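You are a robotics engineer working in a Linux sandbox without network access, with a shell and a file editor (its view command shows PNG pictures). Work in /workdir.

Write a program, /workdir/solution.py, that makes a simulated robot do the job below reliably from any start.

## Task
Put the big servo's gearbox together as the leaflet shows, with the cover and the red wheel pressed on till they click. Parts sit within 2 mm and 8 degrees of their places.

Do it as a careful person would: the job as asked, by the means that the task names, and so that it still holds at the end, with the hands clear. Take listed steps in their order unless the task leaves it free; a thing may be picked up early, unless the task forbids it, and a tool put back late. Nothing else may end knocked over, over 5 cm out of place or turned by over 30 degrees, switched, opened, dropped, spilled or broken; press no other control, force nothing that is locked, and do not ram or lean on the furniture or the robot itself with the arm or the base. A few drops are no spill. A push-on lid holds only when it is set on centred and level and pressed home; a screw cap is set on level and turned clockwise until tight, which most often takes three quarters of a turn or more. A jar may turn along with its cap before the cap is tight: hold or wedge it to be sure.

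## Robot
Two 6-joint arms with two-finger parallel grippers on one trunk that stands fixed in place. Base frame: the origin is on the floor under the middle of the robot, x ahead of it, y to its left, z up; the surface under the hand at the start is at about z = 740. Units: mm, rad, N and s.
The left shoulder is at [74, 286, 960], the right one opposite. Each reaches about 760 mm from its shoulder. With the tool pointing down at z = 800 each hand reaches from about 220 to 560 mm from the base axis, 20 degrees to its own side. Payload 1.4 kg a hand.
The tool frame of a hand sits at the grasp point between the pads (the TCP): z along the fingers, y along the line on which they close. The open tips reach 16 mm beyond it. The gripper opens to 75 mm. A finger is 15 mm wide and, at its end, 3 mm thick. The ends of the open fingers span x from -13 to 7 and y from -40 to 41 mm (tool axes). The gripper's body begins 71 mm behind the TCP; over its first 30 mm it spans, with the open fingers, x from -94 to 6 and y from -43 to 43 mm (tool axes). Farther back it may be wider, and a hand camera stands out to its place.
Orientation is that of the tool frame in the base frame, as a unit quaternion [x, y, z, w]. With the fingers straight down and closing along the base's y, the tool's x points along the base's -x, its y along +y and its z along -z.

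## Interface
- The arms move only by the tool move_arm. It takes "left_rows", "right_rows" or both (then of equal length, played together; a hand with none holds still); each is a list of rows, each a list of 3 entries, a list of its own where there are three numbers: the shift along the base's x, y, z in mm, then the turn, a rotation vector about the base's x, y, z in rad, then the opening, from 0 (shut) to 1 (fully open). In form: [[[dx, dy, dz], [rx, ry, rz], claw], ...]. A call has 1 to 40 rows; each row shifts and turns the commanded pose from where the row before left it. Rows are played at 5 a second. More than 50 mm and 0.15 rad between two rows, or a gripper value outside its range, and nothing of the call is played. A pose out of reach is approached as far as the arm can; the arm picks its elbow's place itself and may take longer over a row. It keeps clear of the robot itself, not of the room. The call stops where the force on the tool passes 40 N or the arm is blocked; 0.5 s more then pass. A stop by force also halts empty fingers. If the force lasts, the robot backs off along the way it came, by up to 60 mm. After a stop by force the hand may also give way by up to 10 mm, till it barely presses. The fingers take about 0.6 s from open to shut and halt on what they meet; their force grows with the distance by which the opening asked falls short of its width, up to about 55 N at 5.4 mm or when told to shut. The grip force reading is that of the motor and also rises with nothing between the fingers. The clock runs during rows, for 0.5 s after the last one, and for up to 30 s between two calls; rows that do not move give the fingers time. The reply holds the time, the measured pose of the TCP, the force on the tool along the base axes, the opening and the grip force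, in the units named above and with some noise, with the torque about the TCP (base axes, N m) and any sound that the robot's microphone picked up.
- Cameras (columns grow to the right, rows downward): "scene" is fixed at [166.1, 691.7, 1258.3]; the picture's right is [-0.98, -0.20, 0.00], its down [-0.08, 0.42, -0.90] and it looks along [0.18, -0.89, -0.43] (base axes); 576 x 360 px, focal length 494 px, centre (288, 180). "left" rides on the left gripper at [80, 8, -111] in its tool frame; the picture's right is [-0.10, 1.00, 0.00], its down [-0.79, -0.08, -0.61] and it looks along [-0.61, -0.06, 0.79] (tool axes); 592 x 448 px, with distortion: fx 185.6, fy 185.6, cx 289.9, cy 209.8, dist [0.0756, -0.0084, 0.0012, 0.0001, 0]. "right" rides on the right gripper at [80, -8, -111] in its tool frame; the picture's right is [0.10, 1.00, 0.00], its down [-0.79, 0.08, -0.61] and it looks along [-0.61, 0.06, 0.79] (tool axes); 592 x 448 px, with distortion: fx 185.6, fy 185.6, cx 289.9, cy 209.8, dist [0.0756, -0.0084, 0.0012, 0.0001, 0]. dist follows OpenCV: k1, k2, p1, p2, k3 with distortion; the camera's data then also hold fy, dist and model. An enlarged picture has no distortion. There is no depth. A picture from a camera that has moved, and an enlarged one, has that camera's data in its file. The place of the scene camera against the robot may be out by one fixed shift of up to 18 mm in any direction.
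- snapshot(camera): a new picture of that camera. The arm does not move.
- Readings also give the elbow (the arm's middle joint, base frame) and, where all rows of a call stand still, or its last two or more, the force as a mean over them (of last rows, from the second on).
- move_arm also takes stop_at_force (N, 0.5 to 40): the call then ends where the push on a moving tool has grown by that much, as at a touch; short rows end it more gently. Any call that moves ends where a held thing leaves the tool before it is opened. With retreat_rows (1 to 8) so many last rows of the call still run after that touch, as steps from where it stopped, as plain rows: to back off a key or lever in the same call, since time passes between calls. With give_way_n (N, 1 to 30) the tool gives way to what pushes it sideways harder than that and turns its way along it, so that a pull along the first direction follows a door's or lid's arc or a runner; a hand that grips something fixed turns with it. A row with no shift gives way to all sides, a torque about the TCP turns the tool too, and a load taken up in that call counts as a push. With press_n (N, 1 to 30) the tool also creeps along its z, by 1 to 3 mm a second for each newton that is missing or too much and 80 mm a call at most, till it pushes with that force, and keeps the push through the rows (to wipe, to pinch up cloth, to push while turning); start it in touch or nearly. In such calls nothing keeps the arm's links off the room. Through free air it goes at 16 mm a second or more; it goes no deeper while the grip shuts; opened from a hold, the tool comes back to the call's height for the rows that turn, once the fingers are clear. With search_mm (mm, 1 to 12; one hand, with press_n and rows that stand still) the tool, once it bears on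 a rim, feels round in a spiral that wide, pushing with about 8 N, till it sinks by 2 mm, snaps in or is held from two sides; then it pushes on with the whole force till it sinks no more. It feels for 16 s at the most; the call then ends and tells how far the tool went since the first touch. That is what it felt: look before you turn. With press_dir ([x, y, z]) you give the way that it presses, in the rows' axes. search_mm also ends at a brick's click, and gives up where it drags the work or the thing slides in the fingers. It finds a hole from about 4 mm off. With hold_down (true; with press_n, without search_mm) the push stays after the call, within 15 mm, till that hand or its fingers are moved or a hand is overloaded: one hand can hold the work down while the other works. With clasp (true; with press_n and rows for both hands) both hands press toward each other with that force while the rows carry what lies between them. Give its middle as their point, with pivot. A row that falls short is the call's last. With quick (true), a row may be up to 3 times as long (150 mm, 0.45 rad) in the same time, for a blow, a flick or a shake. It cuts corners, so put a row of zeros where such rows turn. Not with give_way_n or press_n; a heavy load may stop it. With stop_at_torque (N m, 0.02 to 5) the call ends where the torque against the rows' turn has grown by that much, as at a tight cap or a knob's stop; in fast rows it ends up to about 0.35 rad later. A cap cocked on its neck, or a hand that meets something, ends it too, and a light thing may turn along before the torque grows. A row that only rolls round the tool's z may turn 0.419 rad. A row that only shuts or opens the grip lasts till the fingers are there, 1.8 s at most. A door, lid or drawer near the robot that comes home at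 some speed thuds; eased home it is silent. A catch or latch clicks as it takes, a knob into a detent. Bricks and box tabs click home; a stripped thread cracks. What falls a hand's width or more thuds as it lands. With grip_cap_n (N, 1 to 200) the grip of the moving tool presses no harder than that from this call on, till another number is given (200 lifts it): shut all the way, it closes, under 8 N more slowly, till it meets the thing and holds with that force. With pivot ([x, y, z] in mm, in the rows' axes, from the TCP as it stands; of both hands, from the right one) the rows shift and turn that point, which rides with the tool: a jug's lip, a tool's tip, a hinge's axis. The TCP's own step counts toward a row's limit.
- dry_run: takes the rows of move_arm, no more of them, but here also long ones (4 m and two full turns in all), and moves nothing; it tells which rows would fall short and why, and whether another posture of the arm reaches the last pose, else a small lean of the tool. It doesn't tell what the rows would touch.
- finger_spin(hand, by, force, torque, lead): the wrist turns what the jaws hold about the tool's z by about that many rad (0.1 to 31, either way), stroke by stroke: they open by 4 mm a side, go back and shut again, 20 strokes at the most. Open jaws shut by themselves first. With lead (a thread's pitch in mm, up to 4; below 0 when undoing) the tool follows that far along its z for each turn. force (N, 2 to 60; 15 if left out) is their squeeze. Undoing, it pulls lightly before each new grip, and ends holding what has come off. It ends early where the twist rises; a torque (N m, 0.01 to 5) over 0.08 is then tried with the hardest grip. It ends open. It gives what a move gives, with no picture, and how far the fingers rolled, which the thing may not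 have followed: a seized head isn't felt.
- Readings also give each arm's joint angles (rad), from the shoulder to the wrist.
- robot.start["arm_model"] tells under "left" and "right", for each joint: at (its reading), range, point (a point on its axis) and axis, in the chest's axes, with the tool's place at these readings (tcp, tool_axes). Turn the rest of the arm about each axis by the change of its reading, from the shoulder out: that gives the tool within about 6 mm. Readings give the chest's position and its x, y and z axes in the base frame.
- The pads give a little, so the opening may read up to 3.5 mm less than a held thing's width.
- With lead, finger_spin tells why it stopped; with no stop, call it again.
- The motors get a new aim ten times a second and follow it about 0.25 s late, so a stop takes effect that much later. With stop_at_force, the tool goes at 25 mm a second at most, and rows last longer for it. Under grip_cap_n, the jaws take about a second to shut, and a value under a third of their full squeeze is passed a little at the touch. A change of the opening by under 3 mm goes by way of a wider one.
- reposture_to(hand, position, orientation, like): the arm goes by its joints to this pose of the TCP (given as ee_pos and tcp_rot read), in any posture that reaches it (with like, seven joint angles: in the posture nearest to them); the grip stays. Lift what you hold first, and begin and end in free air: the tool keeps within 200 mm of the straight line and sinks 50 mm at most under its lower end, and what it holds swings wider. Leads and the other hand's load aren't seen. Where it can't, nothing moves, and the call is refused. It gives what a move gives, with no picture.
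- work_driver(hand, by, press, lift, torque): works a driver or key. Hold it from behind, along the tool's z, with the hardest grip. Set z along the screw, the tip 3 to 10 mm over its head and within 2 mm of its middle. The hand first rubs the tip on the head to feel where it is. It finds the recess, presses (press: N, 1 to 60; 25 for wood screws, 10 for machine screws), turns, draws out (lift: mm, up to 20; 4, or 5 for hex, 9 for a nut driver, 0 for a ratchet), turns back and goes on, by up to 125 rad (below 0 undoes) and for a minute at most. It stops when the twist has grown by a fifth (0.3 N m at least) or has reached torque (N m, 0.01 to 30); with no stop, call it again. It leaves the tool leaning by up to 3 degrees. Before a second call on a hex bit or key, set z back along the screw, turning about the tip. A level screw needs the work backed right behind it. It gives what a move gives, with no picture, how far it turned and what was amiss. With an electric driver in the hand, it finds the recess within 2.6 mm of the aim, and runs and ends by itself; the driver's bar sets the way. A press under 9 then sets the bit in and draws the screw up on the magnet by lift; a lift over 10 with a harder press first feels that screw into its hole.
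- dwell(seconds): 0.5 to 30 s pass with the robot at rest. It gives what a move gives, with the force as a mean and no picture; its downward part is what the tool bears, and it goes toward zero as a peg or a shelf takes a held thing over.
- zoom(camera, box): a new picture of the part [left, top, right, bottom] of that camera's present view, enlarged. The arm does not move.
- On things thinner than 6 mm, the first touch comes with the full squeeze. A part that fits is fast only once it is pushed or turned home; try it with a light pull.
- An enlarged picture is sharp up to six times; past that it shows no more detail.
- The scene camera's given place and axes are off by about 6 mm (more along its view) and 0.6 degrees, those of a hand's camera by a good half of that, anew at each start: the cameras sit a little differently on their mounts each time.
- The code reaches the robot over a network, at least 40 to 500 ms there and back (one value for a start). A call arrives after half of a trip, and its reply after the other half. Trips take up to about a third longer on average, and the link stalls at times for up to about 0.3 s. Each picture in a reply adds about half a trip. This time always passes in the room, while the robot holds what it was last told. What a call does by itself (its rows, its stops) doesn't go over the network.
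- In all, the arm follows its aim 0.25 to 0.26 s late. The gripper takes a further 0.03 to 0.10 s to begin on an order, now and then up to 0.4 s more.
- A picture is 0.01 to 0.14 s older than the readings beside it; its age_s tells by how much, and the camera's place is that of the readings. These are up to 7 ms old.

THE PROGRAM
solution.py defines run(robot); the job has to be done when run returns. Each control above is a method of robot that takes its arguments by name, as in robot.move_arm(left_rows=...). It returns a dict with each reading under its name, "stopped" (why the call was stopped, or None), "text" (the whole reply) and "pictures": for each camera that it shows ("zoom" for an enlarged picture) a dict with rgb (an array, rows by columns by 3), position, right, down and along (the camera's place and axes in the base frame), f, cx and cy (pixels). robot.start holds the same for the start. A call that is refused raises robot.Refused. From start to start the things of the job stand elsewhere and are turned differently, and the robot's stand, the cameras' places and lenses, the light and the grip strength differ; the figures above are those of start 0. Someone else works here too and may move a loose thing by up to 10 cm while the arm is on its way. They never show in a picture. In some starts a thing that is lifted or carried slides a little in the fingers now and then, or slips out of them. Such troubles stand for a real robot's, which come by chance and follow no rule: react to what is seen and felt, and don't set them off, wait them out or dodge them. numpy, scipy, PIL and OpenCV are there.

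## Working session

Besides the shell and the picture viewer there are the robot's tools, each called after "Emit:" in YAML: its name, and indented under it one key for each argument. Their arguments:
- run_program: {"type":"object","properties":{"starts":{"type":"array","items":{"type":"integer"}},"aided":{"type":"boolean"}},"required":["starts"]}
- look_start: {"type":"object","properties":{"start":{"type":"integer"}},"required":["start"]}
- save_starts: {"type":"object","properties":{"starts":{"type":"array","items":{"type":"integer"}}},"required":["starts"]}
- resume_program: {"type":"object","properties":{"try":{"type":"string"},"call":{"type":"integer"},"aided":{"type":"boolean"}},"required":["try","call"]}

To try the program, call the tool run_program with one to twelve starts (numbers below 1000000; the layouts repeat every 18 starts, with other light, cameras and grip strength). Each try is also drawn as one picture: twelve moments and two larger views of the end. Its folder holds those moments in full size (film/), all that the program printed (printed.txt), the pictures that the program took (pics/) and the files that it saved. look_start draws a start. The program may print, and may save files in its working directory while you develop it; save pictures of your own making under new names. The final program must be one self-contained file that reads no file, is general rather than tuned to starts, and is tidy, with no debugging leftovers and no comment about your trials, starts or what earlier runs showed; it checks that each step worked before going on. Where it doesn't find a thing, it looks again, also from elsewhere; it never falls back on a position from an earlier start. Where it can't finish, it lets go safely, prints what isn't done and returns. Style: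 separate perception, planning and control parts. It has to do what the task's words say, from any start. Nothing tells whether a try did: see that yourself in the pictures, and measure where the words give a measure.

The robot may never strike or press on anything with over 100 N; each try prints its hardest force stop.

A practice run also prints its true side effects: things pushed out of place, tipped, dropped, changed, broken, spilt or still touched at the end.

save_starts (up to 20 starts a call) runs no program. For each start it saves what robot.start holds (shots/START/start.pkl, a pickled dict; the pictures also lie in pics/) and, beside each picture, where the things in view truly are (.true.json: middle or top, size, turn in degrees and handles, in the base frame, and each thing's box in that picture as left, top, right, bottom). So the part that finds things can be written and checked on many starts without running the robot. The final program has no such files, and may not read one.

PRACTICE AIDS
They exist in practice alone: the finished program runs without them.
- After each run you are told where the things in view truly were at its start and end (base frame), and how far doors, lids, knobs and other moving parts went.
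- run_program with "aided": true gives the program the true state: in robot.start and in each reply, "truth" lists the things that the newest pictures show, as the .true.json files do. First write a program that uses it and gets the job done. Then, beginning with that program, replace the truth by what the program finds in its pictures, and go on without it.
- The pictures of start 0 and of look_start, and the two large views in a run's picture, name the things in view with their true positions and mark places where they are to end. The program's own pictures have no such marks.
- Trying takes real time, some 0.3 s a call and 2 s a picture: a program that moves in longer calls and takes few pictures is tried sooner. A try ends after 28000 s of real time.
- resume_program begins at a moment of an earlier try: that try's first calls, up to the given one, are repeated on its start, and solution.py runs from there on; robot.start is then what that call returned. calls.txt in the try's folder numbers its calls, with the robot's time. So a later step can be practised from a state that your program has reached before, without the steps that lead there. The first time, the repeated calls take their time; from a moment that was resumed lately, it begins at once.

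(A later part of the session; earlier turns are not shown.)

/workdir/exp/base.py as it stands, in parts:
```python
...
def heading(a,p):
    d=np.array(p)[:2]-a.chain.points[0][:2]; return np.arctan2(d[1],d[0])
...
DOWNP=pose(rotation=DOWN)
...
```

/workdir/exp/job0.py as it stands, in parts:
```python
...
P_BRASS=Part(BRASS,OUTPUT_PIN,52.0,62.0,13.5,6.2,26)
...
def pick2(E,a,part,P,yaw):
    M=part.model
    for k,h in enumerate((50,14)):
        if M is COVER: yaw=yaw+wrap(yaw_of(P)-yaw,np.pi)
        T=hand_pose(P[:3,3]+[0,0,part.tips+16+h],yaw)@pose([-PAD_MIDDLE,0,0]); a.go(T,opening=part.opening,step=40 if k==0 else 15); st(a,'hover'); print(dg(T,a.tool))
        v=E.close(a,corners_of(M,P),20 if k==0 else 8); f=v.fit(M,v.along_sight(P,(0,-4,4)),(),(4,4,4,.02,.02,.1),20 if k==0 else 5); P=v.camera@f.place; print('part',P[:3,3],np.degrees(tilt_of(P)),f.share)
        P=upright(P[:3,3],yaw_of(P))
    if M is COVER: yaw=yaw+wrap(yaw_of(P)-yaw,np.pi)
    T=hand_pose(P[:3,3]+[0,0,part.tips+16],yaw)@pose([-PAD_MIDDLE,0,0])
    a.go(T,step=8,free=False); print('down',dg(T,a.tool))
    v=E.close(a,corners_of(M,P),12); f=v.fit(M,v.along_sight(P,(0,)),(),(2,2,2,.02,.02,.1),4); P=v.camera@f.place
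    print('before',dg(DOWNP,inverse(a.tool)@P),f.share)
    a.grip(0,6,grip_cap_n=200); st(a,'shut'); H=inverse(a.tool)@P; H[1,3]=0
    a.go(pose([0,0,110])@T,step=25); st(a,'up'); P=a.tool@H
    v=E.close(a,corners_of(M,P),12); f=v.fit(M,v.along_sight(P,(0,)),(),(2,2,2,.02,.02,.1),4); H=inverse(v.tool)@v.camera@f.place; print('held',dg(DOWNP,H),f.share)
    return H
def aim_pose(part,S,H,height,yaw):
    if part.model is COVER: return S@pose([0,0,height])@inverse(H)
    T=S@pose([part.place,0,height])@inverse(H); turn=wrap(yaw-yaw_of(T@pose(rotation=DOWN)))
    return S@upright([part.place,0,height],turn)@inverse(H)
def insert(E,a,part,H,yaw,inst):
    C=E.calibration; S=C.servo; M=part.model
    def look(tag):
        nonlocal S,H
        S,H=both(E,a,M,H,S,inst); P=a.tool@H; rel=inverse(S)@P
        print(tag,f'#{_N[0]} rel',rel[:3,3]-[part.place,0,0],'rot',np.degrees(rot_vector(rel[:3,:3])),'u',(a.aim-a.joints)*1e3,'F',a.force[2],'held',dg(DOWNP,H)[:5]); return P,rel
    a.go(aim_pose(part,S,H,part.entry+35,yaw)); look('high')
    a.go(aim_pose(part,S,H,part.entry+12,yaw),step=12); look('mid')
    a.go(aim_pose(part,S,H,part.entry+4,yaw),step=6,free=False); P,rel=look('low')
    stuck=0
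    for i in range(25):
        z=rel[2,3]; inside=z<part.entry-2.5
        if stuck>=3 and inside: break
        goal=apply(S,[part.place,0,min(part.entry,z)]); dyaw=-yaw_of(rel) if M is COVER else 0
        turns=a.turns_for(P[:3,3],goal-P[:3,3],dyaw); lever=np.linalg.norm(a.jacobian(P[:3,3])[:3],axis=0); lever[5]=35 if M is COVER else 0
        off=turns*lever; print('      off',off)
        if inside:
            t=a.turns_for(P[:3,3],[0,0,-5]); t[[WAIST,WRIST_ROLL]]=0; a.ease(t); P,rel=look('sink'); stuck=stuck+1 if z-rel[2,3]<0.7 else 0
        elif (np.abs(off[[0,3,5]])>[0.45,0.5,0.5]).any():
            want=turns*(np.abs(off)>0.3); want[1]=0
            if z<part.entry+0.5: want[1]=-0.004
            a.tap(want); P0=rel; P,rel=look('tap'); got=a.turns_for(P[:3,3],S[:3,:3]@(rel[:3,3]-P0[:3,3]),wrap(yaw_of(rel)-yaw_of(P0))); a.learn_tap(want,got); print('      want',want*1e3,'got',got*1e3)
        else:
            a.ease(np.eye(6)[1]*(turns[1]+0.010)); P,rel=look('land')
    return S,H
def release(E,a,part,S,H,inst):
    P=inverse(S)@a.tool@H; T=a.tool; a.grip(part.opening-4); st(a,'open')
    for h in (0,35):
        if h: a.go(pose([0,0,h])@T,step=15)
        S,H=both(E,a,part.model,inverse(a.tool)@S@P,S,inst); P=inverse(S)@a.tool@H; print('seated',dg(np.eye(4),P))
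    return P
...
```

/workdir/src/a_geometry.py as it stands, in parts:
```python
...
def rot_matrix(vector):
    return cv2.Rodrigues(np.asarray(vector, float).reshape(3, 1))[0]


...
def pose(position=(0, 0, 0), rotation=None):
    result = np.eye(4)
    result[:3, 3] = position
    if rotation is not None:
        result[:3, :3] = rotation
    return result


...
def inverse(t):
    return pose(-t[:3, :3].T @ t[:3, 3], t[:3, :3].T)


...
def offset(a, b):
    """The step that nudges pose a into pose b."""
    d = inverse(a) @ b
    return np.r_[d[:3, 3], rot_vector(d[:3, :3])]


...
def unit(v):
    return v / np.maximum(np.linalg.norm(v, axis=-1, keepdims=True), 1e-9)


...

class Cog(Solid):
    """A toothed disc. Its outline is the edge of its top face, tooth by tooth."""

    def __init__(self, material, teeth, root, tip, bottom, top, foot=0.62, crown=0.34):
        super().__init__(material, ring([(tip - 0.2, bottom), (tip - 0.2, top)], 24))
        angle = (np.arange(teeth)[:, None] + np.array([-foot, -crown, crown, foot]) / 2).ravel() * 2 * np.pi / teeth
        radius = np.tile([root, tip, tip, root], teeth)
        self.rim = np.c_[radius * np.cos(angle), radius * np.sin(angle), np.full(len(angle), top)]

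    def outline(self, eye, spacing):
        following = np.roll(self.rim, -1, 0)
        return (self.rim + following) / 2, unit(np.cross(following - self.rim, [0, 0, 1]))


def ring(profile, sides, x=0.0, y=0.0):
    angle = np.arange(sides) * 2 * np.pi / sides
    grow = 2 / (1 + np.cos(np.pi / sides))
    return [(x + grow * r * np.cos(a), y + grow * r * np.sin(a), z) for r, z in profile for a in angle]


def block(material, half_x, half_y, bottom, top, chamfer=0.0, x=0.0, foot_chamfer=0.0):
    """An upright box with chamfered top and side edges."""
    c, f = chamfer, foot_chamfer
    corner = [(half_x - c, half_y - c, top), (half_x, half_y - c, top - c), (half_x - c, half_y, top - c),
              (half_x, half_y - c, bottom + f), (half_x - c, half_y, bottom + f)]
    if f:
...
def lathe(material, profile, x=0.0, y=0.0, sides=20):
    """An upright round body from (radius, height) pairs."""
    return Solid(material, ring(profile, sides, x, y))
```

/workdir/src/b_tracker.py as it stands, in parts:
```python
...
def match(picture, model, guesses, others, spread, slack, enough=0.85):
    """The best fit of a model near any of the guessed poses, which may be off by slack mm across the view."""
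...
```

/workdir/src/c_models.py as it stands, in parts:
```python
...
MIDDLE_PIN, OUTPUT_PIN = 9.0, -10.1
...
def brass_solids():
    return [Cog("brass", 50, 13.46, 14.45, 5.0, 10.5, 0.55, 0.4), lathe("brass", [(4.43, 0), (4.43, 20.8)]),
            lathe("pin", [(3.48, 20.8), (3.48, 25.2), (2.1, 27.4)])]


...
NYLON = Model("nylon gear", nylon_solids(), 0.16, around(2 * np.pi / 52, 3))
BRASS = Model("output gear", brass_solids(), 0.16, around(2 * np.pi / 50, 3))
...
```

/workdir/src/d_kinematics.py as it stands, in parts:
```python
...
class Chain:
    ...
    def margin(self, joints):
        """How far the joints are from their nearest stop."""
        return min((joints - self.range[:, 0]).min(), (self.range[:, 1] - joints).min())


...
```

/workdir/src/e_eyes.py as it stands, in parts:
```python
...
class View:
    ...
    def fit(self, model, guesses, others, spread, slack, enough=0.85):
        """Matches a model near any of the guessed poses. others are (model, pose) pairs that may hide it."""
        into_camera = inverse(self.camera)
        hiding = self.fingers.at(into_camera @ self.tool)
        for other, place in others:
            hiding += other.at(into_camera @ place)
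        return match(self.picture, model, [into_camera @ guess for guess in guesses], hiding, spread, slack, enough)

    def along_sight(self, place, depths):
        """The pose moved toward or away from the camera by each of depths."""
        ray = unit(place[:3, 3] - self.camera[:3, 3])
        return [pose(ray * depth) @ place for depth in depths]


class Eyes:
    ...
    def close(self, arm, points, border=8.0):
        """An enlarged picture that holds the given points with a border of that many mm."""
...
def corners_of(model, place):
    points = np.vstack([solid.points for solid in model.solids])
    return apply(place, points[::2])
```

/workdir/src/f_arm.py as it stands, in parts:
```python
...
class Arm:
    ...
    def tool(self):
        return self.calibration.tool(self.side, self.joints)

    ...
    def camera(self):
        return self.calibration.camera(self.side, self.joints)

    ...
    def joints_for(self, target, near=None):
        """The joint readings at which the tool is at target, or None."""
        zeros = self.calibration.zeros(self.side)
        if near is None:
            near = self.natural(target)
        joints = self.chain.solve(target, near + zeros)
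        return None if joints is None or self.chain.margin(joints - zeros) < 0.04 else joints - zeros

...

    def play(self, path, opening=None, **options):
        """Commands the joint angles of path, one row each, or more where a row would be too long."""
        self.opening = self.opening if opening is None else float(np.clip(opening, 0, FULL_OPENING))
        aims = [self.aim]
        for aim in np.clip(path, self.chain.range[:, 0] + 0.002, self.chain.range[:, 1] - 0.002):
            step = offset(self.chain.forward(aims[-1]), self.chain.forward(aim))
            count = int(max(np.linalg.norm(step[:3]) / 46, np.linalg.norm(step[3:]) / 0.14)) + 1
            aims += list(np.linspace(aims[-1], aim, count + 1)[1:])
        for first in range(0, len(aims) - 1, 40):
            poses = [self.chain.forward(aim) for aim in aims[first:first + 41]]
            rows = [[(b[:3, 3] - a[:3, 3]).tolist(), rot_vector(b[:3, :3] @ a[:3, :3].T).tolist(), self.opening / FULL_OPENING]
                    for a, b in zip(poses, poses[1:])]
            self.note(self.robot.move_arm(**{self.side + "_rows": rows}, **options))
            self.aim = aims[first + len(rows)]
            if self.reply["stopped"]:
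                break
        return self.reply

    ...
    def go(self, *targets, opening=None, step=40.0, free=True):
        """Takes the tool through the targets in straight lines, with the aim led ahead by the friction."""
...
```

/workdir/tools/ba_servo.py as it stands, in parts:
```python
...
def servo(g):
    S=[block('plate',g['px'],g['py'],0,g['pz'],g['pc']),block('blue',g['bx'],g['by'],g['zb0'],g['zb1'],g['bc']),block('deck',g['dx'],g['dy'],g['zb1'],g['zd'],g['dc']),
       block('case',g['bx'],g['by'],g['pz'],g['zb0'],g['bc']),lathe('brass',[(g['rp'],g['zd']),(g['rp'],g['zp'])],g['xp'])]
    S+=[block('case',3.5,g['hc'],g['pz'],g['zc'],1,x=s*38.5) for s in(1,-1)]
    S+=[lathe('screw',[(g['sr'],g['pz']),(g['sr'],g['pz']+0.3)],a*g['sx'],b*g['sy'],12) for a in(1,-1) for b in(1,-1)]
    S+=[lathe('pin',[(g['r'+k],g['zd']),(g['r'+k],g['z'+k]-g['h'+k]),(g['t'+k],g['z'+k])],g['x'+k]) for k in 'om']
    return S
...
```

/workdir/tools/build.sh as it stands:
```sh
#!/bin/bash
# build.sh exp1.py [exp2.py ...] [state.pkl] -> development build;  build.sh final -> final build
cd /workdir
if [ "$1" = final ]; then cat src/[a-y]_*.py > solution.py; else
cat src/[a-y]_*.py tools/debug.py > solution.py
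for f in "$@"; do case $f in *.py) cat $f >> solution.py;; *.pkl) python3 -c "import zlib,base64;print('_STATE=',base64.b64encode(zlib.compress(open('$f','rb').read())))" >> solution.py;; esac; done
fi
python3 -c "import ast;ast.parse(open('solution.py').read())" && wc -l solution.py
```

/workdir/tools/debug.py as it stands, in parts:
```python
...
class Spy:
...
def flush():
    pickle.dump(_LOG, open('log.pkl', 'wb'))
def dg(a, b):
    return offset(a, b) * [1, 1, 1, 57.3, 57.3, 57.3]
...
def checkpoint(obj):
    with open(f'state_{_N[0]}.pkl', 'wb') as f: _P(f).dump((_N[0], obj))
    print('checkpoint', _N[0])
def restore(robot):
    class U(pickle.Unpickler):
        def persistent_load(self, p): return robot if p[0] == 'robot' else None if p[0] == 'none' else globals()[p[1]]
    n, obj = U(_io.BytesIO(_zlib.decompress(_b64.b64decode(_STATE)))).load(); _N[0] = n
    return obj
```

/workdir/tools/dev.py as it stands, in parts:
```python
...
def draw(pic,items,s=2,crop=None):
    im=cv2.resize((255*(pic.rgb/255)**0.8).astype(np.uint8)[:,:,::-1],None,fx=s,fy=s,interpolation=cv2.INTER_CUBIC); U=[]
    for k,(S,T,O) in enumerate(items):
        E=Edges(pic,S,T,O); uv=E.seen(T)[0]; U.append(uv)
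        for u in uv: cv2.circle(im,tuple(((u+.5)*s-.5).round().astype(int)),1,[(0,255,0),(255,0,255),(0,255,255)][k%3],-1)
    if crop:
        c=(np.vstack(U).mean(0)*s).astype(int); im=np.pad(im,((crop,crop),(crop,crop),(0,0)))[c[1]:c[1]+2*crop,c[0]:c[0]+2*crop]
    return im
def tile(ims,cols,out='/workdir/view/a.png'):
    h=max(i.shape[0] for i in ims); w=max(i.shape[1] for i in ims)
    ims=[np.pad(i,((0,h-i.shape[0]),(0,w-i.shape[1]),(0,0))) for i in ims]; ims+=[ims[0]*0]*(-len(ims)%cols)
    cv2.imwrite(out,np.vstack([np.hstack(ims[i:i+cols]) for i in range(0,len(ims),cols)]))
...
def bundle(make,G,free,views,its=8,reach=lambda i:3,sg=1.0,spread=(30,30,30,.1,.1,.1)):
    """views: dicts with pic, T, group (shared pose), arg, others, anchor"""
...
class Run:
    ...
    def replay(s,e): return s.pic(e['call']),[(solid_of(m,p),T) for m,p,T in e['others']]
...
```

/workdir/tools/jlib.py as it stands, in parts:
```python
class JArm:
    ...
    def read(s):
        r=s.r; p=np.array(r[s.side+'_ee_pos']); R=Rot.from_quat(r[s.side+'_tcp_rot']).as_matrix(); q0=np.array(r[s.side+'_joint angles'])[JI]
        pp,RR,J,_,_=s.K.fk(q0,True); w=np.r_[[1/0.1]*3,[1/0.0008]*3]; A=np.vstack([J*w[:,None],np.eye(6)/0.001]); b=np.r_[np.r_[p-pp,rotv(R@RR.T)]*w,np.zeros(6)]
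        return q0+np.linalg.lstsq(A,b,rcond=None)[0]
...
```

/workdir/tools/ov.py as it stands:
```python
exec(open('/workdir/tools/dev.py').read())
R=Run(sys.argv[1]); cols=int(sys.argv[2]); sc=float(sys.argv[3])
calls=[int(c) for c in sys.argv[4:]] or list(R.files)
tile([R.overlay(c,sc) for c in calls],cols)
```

View /workdir/view/a.png

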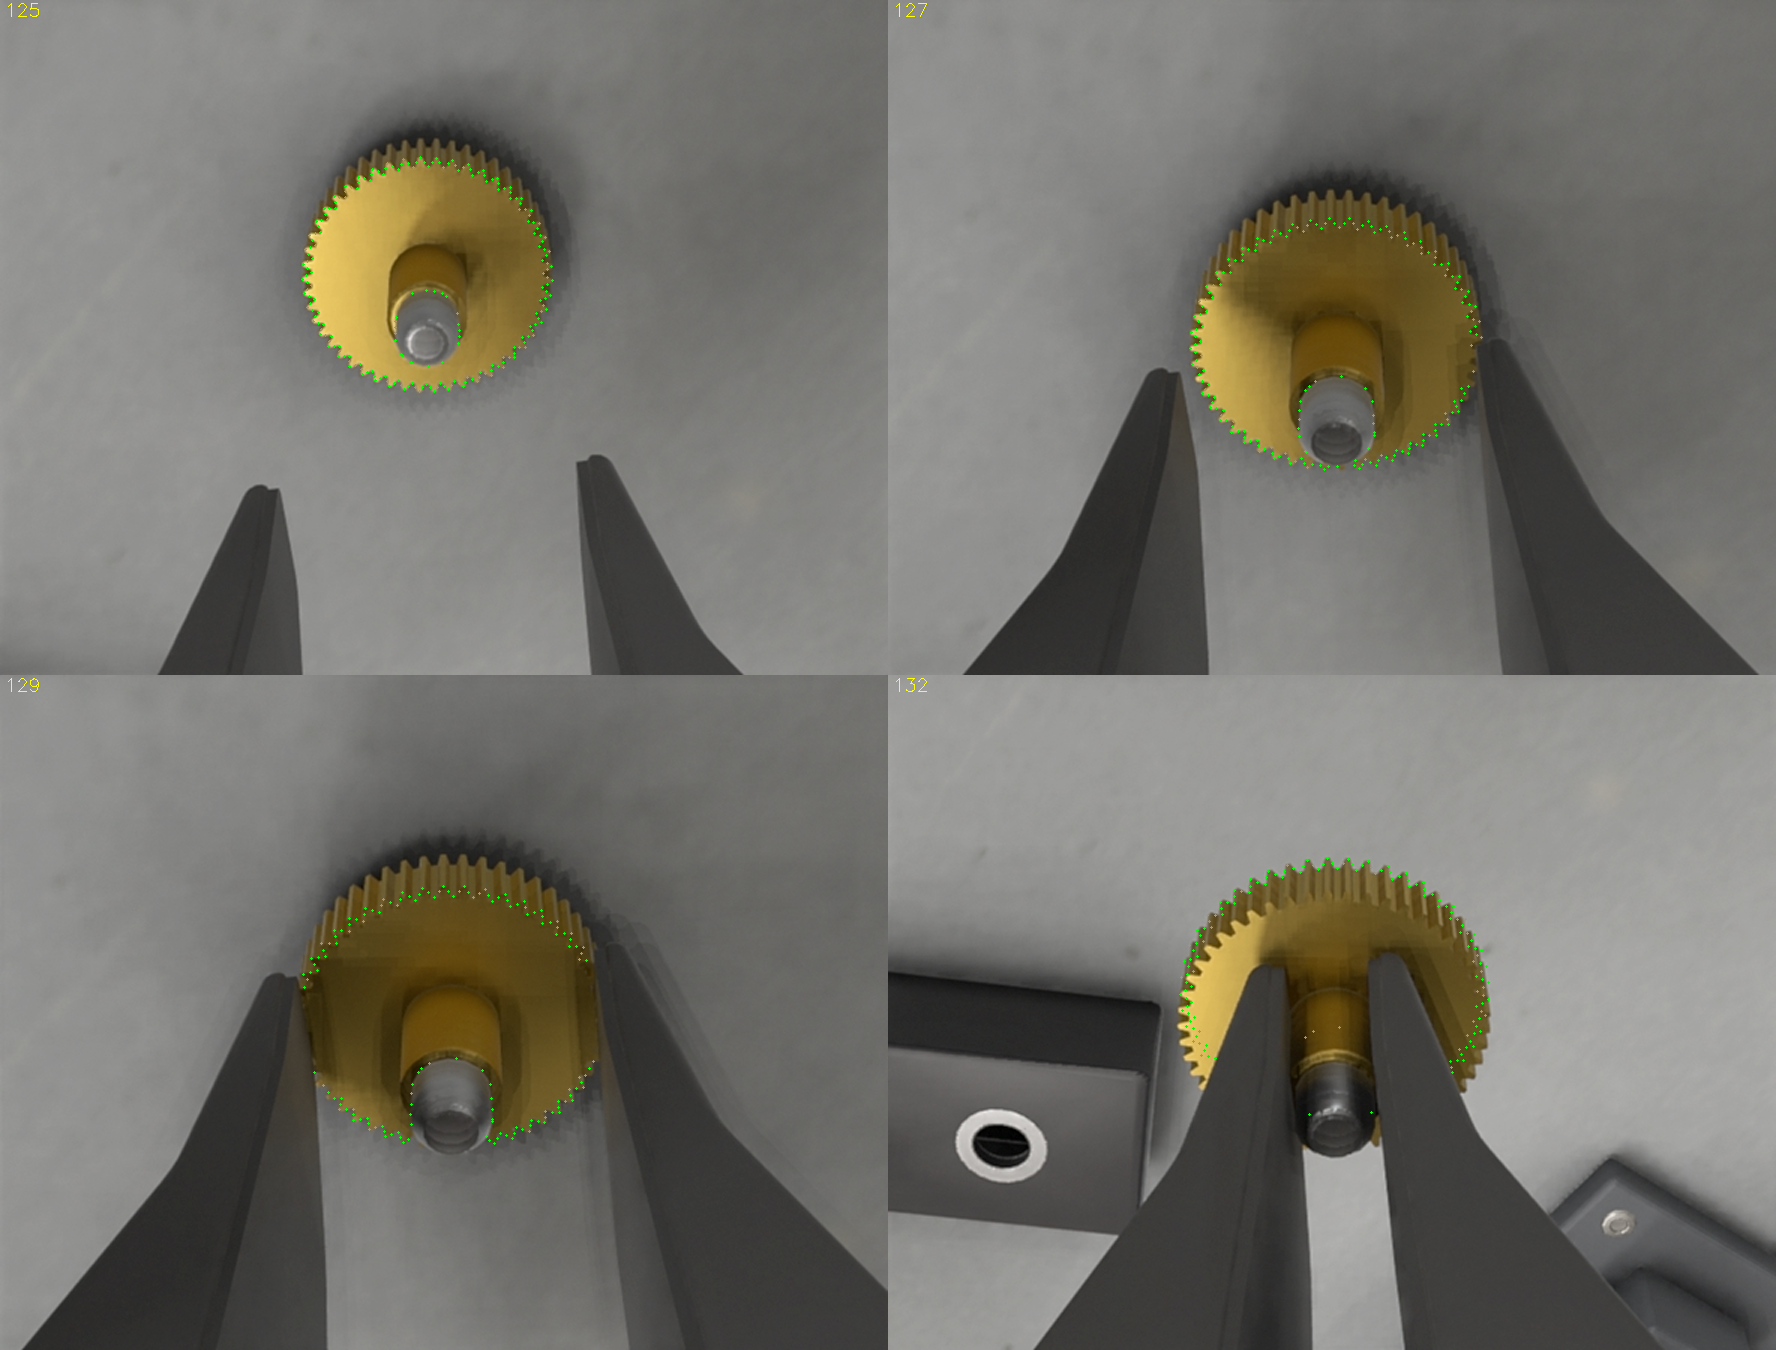

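```bash
cd /workdir && python3 - <<'EOF'
s=open('src/a_geometry.py').read()
old=s[s.index('class Cog(Solid):'):s.index('def ring(')]
new='''class Cog(Solid):
    """A toothed disc. Its outline is the edge of its top face, tooth by tooth.

    With plain sides, which look like the top, it is the lower edge on the near side instead.
    """

    def __init__(self, material, teeth, root, tip, bottom, top, foot=0.62, crown=0.34, plain_sides=False):
        super().__init__(material, ring([(tip - 0.2, bottom), (tip - 0.2, top)], 24))
        angle = (np.arange(teeth)[:, None] + np.array([-foot, -crown, crown, foot]) / 2).ravel() * 2 * np.pi / teeth
        radius = np.tile([root, tip, tip, root], teeth)
        self.rim = np.c_[radius * np.cos(angle), radius * np.sin(angle), np.full(len(angle), top)]
        self.drop = top - bottom if plain_sides else 0.0

    def outline(self, eye, spacing):
        following = np.roll(self.rim, -1, 0)
        points, outward = (self.rim + following) / 2, unit(np.cross(following - self.rim, [0, 0, 1]))
        if not self.drop:
            return points, outward
        nearness = np.sum(unit(points[:, :2]) * unit((eye - points)[:, :2]), 1)
        points[nearness > 0, 2] -= self.drop
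        keep = (np.abs(nearness) > 0.6) | (np.arange(len(points)) % 4 == 1)
        return points[keep], outward[keep]


'''
s=s.replace(old,new); open('src/a_geometry.py','w').write(s)
s=open('src/c_models.py').read()
s=s.replace('Cog("brass", 50, 13.46, 14.45, 5.0, 10.5, 0.55, 0.4)','Cog("brass", 50, 13.46, 14.45, 5.0, 10.5, 0.55, 0.4, True)'); open('src/c_models.py','w').write(s)
s=open('src/f_arm.py').read()
s=s.replace('''    def play(self''','''    def within_reach(self, target):
        """The target, with the fingers leaning away from the shoulder as far as it takes to reach it."""
        across = unit(np.cross(target[:3, 3] - self.chain.points[0], [0, 0, 1]))
        for lean in np.arange(0, 0.9, 0.05):
            leaning = pose(target[:3, 3], rot_matrix(across * lean) @ target[:3, :3])
            joints = self.joints_for(leaning)
            if joints is not None and self.chain.margin(joints) > 0.1:
                return leaning
        return target

    def play(self''',1); open('src/f_arm.py','w').write(s)
EOF
cat tools/ba_parts.py
```

```text
exec(open('/workdir/tools/dev.py').read())
P='runs/005_start0/pics/%s_zoom.png'
def phase(pic,T,c):
    a=np.arange(720)*2*np.pi/720; u=pic.project(apply(T,np.c_[c.middle*np.cos(a),c.middle*np.sin(a),a*0+c.top]))
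    v=pic.sample(0,u[None])[0]; z=np.mean((v-v.mean())*np.exp(1j*c.teeth*a)); return np.angle(z)/c.teeth,abs(z)
def nylon(g,ph):
    return [Cog('nylon',52,g['r0'],g['R'],0,g['zd'],g['f'],g['c']).turned(ph[0]),Cog('nylon',18,g['p0'],g['rp'],g['zd'],g['H'],g['f2'],g['c2']).turned(ph[1]),lathe('bore',[(g['rh'],g['H']-.1),(g['rh'],g['H']+.02)])]
def brass(g,ph):
    return [Cog('brass',50,g['r0'],g['R'],g['z0'],g['zd'],g['f'],g['c']).turned(ph[0]),lathe('brass',[(g['rs'],g['zd']),(g['rs'],g['zs'])]),lathe('pin',[(g['r1'],g['zs']),(g['r1'],g['z1']),(g['r2'],g['H'])])]
def wheel(g,ph):
    a=ph[0]+np.arange(12)*np.pi/6
    return [lathe('red',[(g['R'],g['z0']),(g['R'],g['H'])],sides=48),lathe('red',[(g['ru'],0),(g['ru'],g['z0'])],sides=24)]
def cover(g,ph):
    return [block('cover',g['x'],g['y'],0,g['H'],g['c'],foot_chamfer=g['fc']),lathe('ring',[(g['ro'],g['H']-.1),(g['ro'],g['H']+g['t'])],g['e'],sides=32),lathe('hole',[(g['ri'],g['H']),(g['ri'],g['H']+g['t']+.02)],g['e'],sides=32)]
which=sys.argv[1]
make,G,fixed,names,pos,yaw={
'nylon':(nylon,dict(r0=11.4,R=12.5,zd=3.3,f=.66,c=.3,p0=4.0,rp=5.1,H=11.7,f2=.66,c2=.3,rh=1.9),['R','zd'],['047','050','052'],[366,-244,740],0),
'brass':(brass,dict(r0=12.4,R=13.5,z0=5.8,zd=11.1,f=.66,c=.3,rs=4.1,zs=21,r1=3.5,z1=24.5,r2=2,H=27),['R','zd'],['059','061','064'],[247,86,740],0),
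'wheel':(wheel,dict(R=15,z0=7.1,H=11,ru=7.2),['R','H'],['037','040','042'],[459,-116,740],0),
'cover':(cover,dict(x=35,y=19,H=22,c=.8,fc=.3,ro=7.5,ri=4.8,e=-10,t=.1),['x'],['069','071','074','079','081','084'],[244,-28,740],np.radians(208))}[which]
views=[]
for n in names:
    pic=loadpic(P%n); T=inverse(pic.camera)@upright(pos,yaw); best=None
    if views and which!='cover': T=inverse(pic.camera)@views[-1]['pic'].camera@views[-1]['T']; T=pose(T[:3,3]*(1+(0.0 if len(views)==1 else 0.02)),T[:3,:3])
    for dz in np.arange(-.08,.081,.02):
      for k in range(3 if which in('nylon','brass') else 1):
        S=make(G,(k*2*np.pi/51/3,0))[:1]; T1=pose(T[:3,3]*(1+dz),T[:3,:3]); T1,sc=Edges(pic,S,T1).best_shift(T1,170,1.5 if which in('nylon','brass') else 3)
        if best is None or sc>best[0]: best=(sc,T1,k)
    sc,T,k=best; ph=[k*2*np.pi/51/3,0]
    f=refine(pic,make(G,ph)[:1],T,(),(5,5,5,.06,.06,.1),[5,4,3,3,2] if which in('nylon','brass') else [20,12,8,5,3]); T=f.place
    S=make(G,(0,0)); ph=tuple(phase(pic,T,c)[0] for c in S if isinstance(c,Cog)) or (0,)
    print(n,sc,f.share,[phase(pic,T,c) for c in S if isinstance(c,Cog)])
    views.append(dict(pic=pic,T=T,group=n,arg=ph,spread=(30,30,30,.06,.06,.3),spacing=.7))
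G=bundle(make,G,[k for k in G if k not in fixed],views,its=12,reach=lambda i:6 if i<5 and which in('wheel','cover') else 3)
for v in views: W=v['pic'].camera@v['T']; print(W[:3,3],np.degrees(tilt_of(W)))
tile([draw(v['pic'],[(make(G,v['arg']),v['T'],())],2.5 if which!='cover' else 1.3,320) for v in views],3,'/workdir/view/%s.png'%which)
```

```bash
cd /workdir && cat > tools/ba_brass.py <<'EOF'
exec(open('/workdir/tools/dev.py').read())
R=Run('018')
def brass(g,ph):
    return [Cog('brass',50,g['r0'],g['R'],g['z0'],g['zd'],g['f'],g['c'],True),lathe('brass',[(4.43,0),(4.43,g['zs'])]),lathe('pin',[(g['r1'],g['zs']),(g['r1'],g['z1']),(g['r2'],g['H'])])]
G=dict(r0=13.46,R=14.45,z0=5.0,zd=10.5,f=.55,c=.4,zs=20.8,r1=3.48,z1=25.2,r2=2.1,H=27.4)
views=[]
for e in R.M:
    pic,others=R.replay(e); f=match(pic,BRASS,[e['guesses'][0]],others,e['spread'],e['slack']); print(e['call'],f.share,f.count,dg:=offset(e['guesses'][0],f.place))
    views.append(dict(pic=pic,T=f.place,group=e['call'],others=others,spread=(30,30,30,.03,.03,.3),spacing=.7))
G=bundle(brass,G,[k for k in G if k not in('R','zd')],views,its=10,reach=lambda i:4 if i<5 else 3)
tile([draw(v['pic'],[(brass(G,0),v['T'],v['others'])],2,330) for v in views],2)
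EOF
python3 tools/ba_brass.py
```

```text
125 0.9766081871345029 171 [-3.89  0.87 -3.14  0.01  0.01 -0.02]
127 0.925 160 [-0.49 -0.23  1.07  0.01  0.01  0.  ]
129 0.8296296296296296 135 [-0.18 -0.13  0.32 -0.   -0.   -0.  ]
132 0.95 80 [-0.8  -0.57  0.65  0.    0.   -0.01]
{'r0': 13.52, 'R': 14.45, 'z0': 4.78, 'zd': 10.5, 'f': 0.5, 'c': 0.42, 'zs': 21.03, 'r1': 3.49, 'z1': 25.45, 'r2': 2.36, 'H': 27.55}
[[0.21 0.26 0.3  0.37]
 [0.97 0.93 0.91 0.93]]
```

View /workdir/view/a.png

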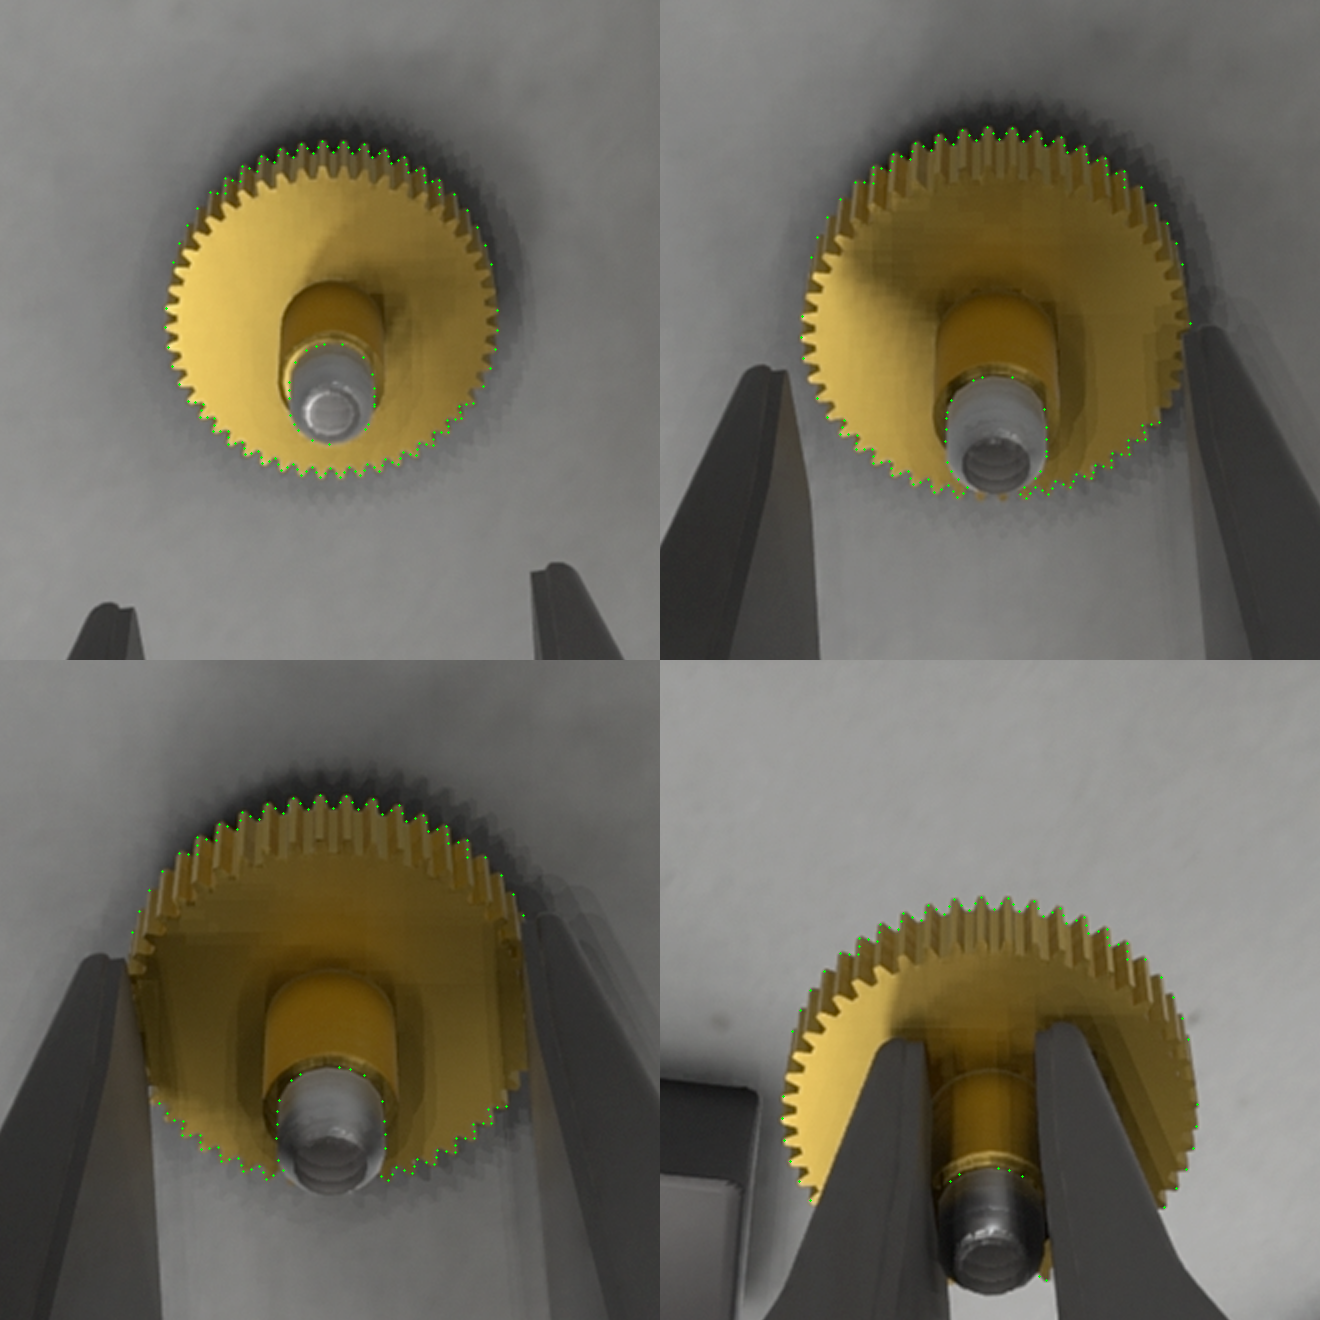

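```bash
cd /workdir && python3 - <<'EOF'
s=open('src/c_models.py').read()
s=s.replace('''Cog("brass", 50, 13.46, 14.45, 5.0, 10.5, 0.55, 0.4, True), lathe("brass", [(4.43, 0), (4.43, 20.8)]),
            lathe("pin", [(3.48, 20.8), (3.48, 25.2), (2.1, 27.4)])]''','''Cog("brass", 50, 13.52, 14.45, 4.78, 10.5, 0.5, 0.42, True), lathe("brass", [(4.43, 0), (4.43, 21.0)]),
            lathe("pin", [(3.49, 21.0), (3.49, 25.45), (2.36, 27.55)])]'''); open('src/c_models.py','w').write(s)
s=open('exp/job0.py').read()
s=s.replace("a.go(aim_pose(part,S,H,part.entry+35,yaw))","a.go(a.within_reach(aim_pose(part,S,H,part.entry+30,yaw)))")
s=s.replace("a.go(pose([0,0,110])@T,step=25)","a.go(a.within_reach(pose([0,0,110])@T),step=25)").replace("a.go(pose([0,0,h])@T,step=15)","a.go(a.within_reach(pose([0,0,h])@T),step=15)")
open('exp/job0.py','w').write(s)
EOF
cat > exp/e6.py <<'EOF'
VERBOSE=0
def run(robot):
    robot=Spy(robot)
    try:
        C,E,A,H=restore(robot); a=A['left']; inst=[(NYLON,pose([MIDDLE_PIN,0,52.2]))]; H=pose([0,0,-3])@H; P=a.tool@H; M=BRASS
        v=E.close(a,corners_of(M,P),12); f=v.fit(M,v.along_sight(P,(0,)),(),(2,2,2,.02,.02,.1),4); H=inverse(v.tool)@v.camera@f.place; print('held',dg(DOWNP,H),f.share)
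        S,H=insert(E,a,P_BRASS,H,heading(a,C.servo[:3,3])-0.5,inst)
        release(E,a,P_BRASS,S,H,inst)
        checkpoint((C,E,A))
    finally: flush()
EOF
tools/build.sh exp/base.py exp/job0.py exp/e6.py runs/018_start0/state_132.pkl; tail -3 runs/018_start0/calls.txt
```

```text
995 solution.py
130 251.8 s move_arm
131 254.4 s move_arm
132 254.8 s zoom
```

Emit:
resume_program:
  try: "018_start0"
  call: 132
  aided: true

```text
start 0: the program ran to its end; ended at 303 s after 35 calls; force stops 0; side effects: none; picture: runs/019_start0/film.png
truly, at the start (base frame, mm): nylon gear middle [366.0, -244.0, 746.0], turned -35.0 degrees; output gear middle [247.0, 86.0, 753.0], turned -68.0 degrees; gear cover middle [244.0, -28.0, 751.0], turned 28.0 degrees; servo wheel middle [459.0, -116.0, 745.0], turned -132.0 degrees; new propeller middle [345.0, -350.0, 746.0], turned 0.0 degrees; spinner nut middle [280.0, -415.0, 755.0], turned -90.0 degrees; cracked propeller middle [215.0, -490.0, 746.0], turned -90.0 degrees; leaflet middle [659.0, -6.0, 873.0], turned -103.0 degrees
truly, at the end (base frame, mm): nylon gear middle [385.0, -21.0, 798.0], turned -5.0 degrees; output gear middle [385.0, -40.0, 806.0], turned -94.0 degrees; gear cover middle [244.0, -28.0, 751.0], turned 28.0 degrees; servo wheel middle [459.0, -116.0, 745.0], turned -132.0 degrees; spinner nut middle [280.0, -415.0, 755.0], turned -90.0 degrees; new propeller middle [345.0, -350.0, 746.0], turned 0.0 degrees; cracked propeller middle [215.0, -490.0, 746.0], turned -90.0 degrees; leaflet middle [659.0, -6.0, 873.0], turned -103.0 degrees; scrap tray middle [335.0, -695.0, 752.0], turned -90.0 degrees; leaflet middle [634.0, -520.0, 873.0], turned -90.0 degrees
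.    1.99  0.   -0.  ] got [-0.01 -0.16  0.    4.84  0.    1.61]
      off [-1.47  6.53  0.   -0.8   0.   -0.  ]
tap #147 rel [-2.09  0.34 68.6 ] rot [   0.33    0.5  -117.12] u [ 0.51 -0.27 -2.37  0.56  0.07 -0.4 ] F -0.6 held [  3.53  -0.02 -28.7    0.46   1.75]
      want [-3.12  0.    0.   -2.96  0.   -0.  ] got [ 0.13 -0.68  0.   -0.02  0.   -0.5 ]
      off [-1.51  6.86  0.   -0.78  0.   -0.  ]
tap #149 rel [-4.27 -1.64 67.91] rot [  -0.52    0.39 -117.07] u [ 1.47 -0.09 -3.68 11.84  0.46 -0.69] F 0.2 held [  3.57  -0.04 -28.82   0.48   1.69]
      want [-3.21  0.    0.   -2.88  0.   -0.  ] got [ -0.16   0.85   0.   -11.41   0.     0.62]
      off [-1.47  6.46  0.    2.31  0.   -0.  ]
tap #151 rel [-2.57 -1.67 67.69] rot [  -0.25    0.34 -116.71] u [ 2.48 -0.9  -4.   -1.64 -0.21 -0.71] F -1.0 held [  3.68  -0.   -28.95   0.58   1.6 ]
      want [-3.09  0.    0.    8.51  0.   -0.  ] got [-2.7   0.72  0.    3.89  0.    3.63]
      off [-0.41  6.12  0.    1.12  0.   -0.  ]
tap #153 rel [-1.77 -0.91 68.12] rot [  -0.03    0.4  -116.74] u [ 1.01 -1.95  1.78 -6.42  0.79 -0.64] F -0.6 held [  3.54  -0.01 -28.73   0.51   1.54]
      want [-0.87  0.    0.    4.12  0.   -0.  ] got [ 0.11 -0.65  0.    4.45  0.   -0.37]
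      off [-0.44  6.43  0.   -0.08  0.   -0.  ]
land #155 rel [ 0.18  0.49 58.11] rot [   1.28    0.15 -116.38] u [-0.19 24.74 -2.92  4.06 -2.01 -1.01] F 0.4 held [  3.56   0.07 -28.86   0.8    1.58]
      off [-0.23 -0.06  0.   -0.44  0.   -0.  ]
sink #157 rel [ 0.14  0.45 51.15] rot [   1.38    0.1  -116.04] u [  0.97  18.85   0.44 -15.92   0.06  -0.51] F -1.9 held [  3.55   0.08 -28.69   0.82   1.31]
      off [-0.23 -0.05  0.   -0.38  0.   -0.  ]
sink #159 rel [-0.08  0.33 51.02] rot [   1.17    0.09 -116.1 ] u [  0.46  33.91  -1.08 -23.55  -0.03  -0.88] F 2.4 held [  3.65   0.09 -28.76   0.83   1.14]
      off [-0.28 -0.02  0.   -0.15  0.   -0.  ]
sink #161 rel [-0.09  0.26 51.14] rot [   1.06    0.12 -116.17] u [  0.44  33.08   1.58 -27.4   -0.06  -0.84] F 2.3 held [  3.61   0.11 -28.65   0.8    1.02]
      off [-0.24 -0.01  0.   -0.1   0.   -0.  ]
sink #163 rel [-0.13  0.23 51.03] rot [   1.33    0.02 -115.87] u [  0.91  34.82  -1.67 -24.68  -0.17  -0.7 ] F 3.6 held [  3.63   0.11 -28.81   0.87   1.26]
open #164 t 299 [378.15 -43.01 819.52] e [-3.43 -0.28  3.5  -0.27  1.4  -2.21] F [-1.53  2.13  0.1 ] w 22.4 0.0
seated [ -10.7     0.23   50.57    0.65   -0.46 -116.51]
seated [ -10.66    0.09   50.57    0.41   -0.22 -116.58]
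checkpoint 167
```

```bash
cd /workdir; head -22 runs/019_start0/printed.txt; python3 tools/ov.py 019 3 1.0 137 139 153 159 165 167
```

```text
held [  3.61   0.06 -28.36   0.45   0.43  47.42] 0.9125
high #135 rel [-2.16  1.88 95.75] rot [  -3.23   -0.74 -116.92] u [-10.16  28.46 -22.51   7.54  -9.2  -18.65] F -1.1 held [  3.86   0.07 -28.77   0.71   0.76]
mid #137 rel [ 0.1   1.06 75.75] rot [   0.38   -0.33 -117.21] u [ -9.8   26.11 -19.84  13.43  -4.7  -16.83] F -0.4 held [  3.77   0.06 -28.94   0.83   1.15]
low #139 rel [-2.2   0.09 68.18] rot [  -0.17    0.08 -117.02] u [ -8.74   0.65  25.47 -18.36 -10.03  -0.06] F 0.8 held [  3.73   0.05 -28.88   0.77   1.31]
      off [-1.4   6.46  0.   -0.42  0.   -0.  ]
tap #141 rel [-0.4  -1.81 68.01] rot [   0.18    0.05 -116.72] u [ 0.91  0.22 -3.75 -0.32 -1.8  -1.03] F -1.0 held [  3.59   0.03 -28.88   0.88   1.59]
      want [-2.95  0.    0.   -1.55  0.   -0.  ] got [-5.51  0.36  0.   -0.14  0.   -0.3 ]
      off [ 1.01  6.27  0.   -0.48  0.    0.  ]
tap #143 rel [-2.92 -0.52 68.08] rot [   0.03    0.1  -117.17] u [-3.48 -1.16 -0.67  2.56 -0.17 -0.94] F 0.1 held [  3.58   0.   -28.86   0.75   1.69]
      want [ 2.14  0.    0.   -1.75  0.    0.  ] got [ 5.73 -0.36  0.   -3.25  0.   -2.13]
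      off [-1.43  6.46  0.    0.54  0.   -0.  ]
tap #145 rel [-1.97  0.38 68.3 ] rot [   0.53    0.27 -117.08] u [-1.12 -0.18 -2.64 -4.56 -0.2  -1.33] F -1.3 held [  3.59   0.01 -28.91   0.67   1.85]
      want [-3.01  0.    0.    1.99  0.   -0.  ] got [-0.01 -0.16  0.    4.84  0.    1.61]
      off [-1.47  6.53  0.   -0.8   0.   -0.  ]
tap #147 rel [-2.09  0.34 68.6 ] rot [   0.33    0.5  -117.12] u [ 0.51 -0.27 -2.37  0.56  0.07 -0.4 ] F -0.6 held [  3.53  -0.02 -28.7    0.46   1.75]
      want [-3.12  0.    0.   -2.96  0.   -0.  ] got [ 0.13 -0.68  0.   -0.02  0.   -0.5 ]
      off [-1.51  6.86  0.   -0.78  0.   -0.  ]
tap #149 rel [-4.27 -1.64 67.91] rot [  -0.52    0.39 -117.07] u [ 1.47 -0.09 -3.68 11.84  0.46 -0.69] F 0.2 held [  3.57  -0.04 -28.82   0.48   1.69]
      want [-3.21  0.    0.   -2.88  0.   -0.  ] got [ -0.16   0.85   0.   -11.41   0.     0.62]
      off [-1.47  6.46  0.    2.31  0.   -0.  ]
tap #151 rel [-2.57 -1.67 67.69] rot [  -0.25    0.34 -116.71] u [ 2.48 -0.9  -4.   -1.64 -0.21 -0.71] F -1.0 held [  3.68  -0.   -28.95   0.58   1.6 ]
      want [-3.09  0.    0.    8.51  0.   -0.  ] got [-2.7   0.72  0.    3.89  0.    3.63]
```

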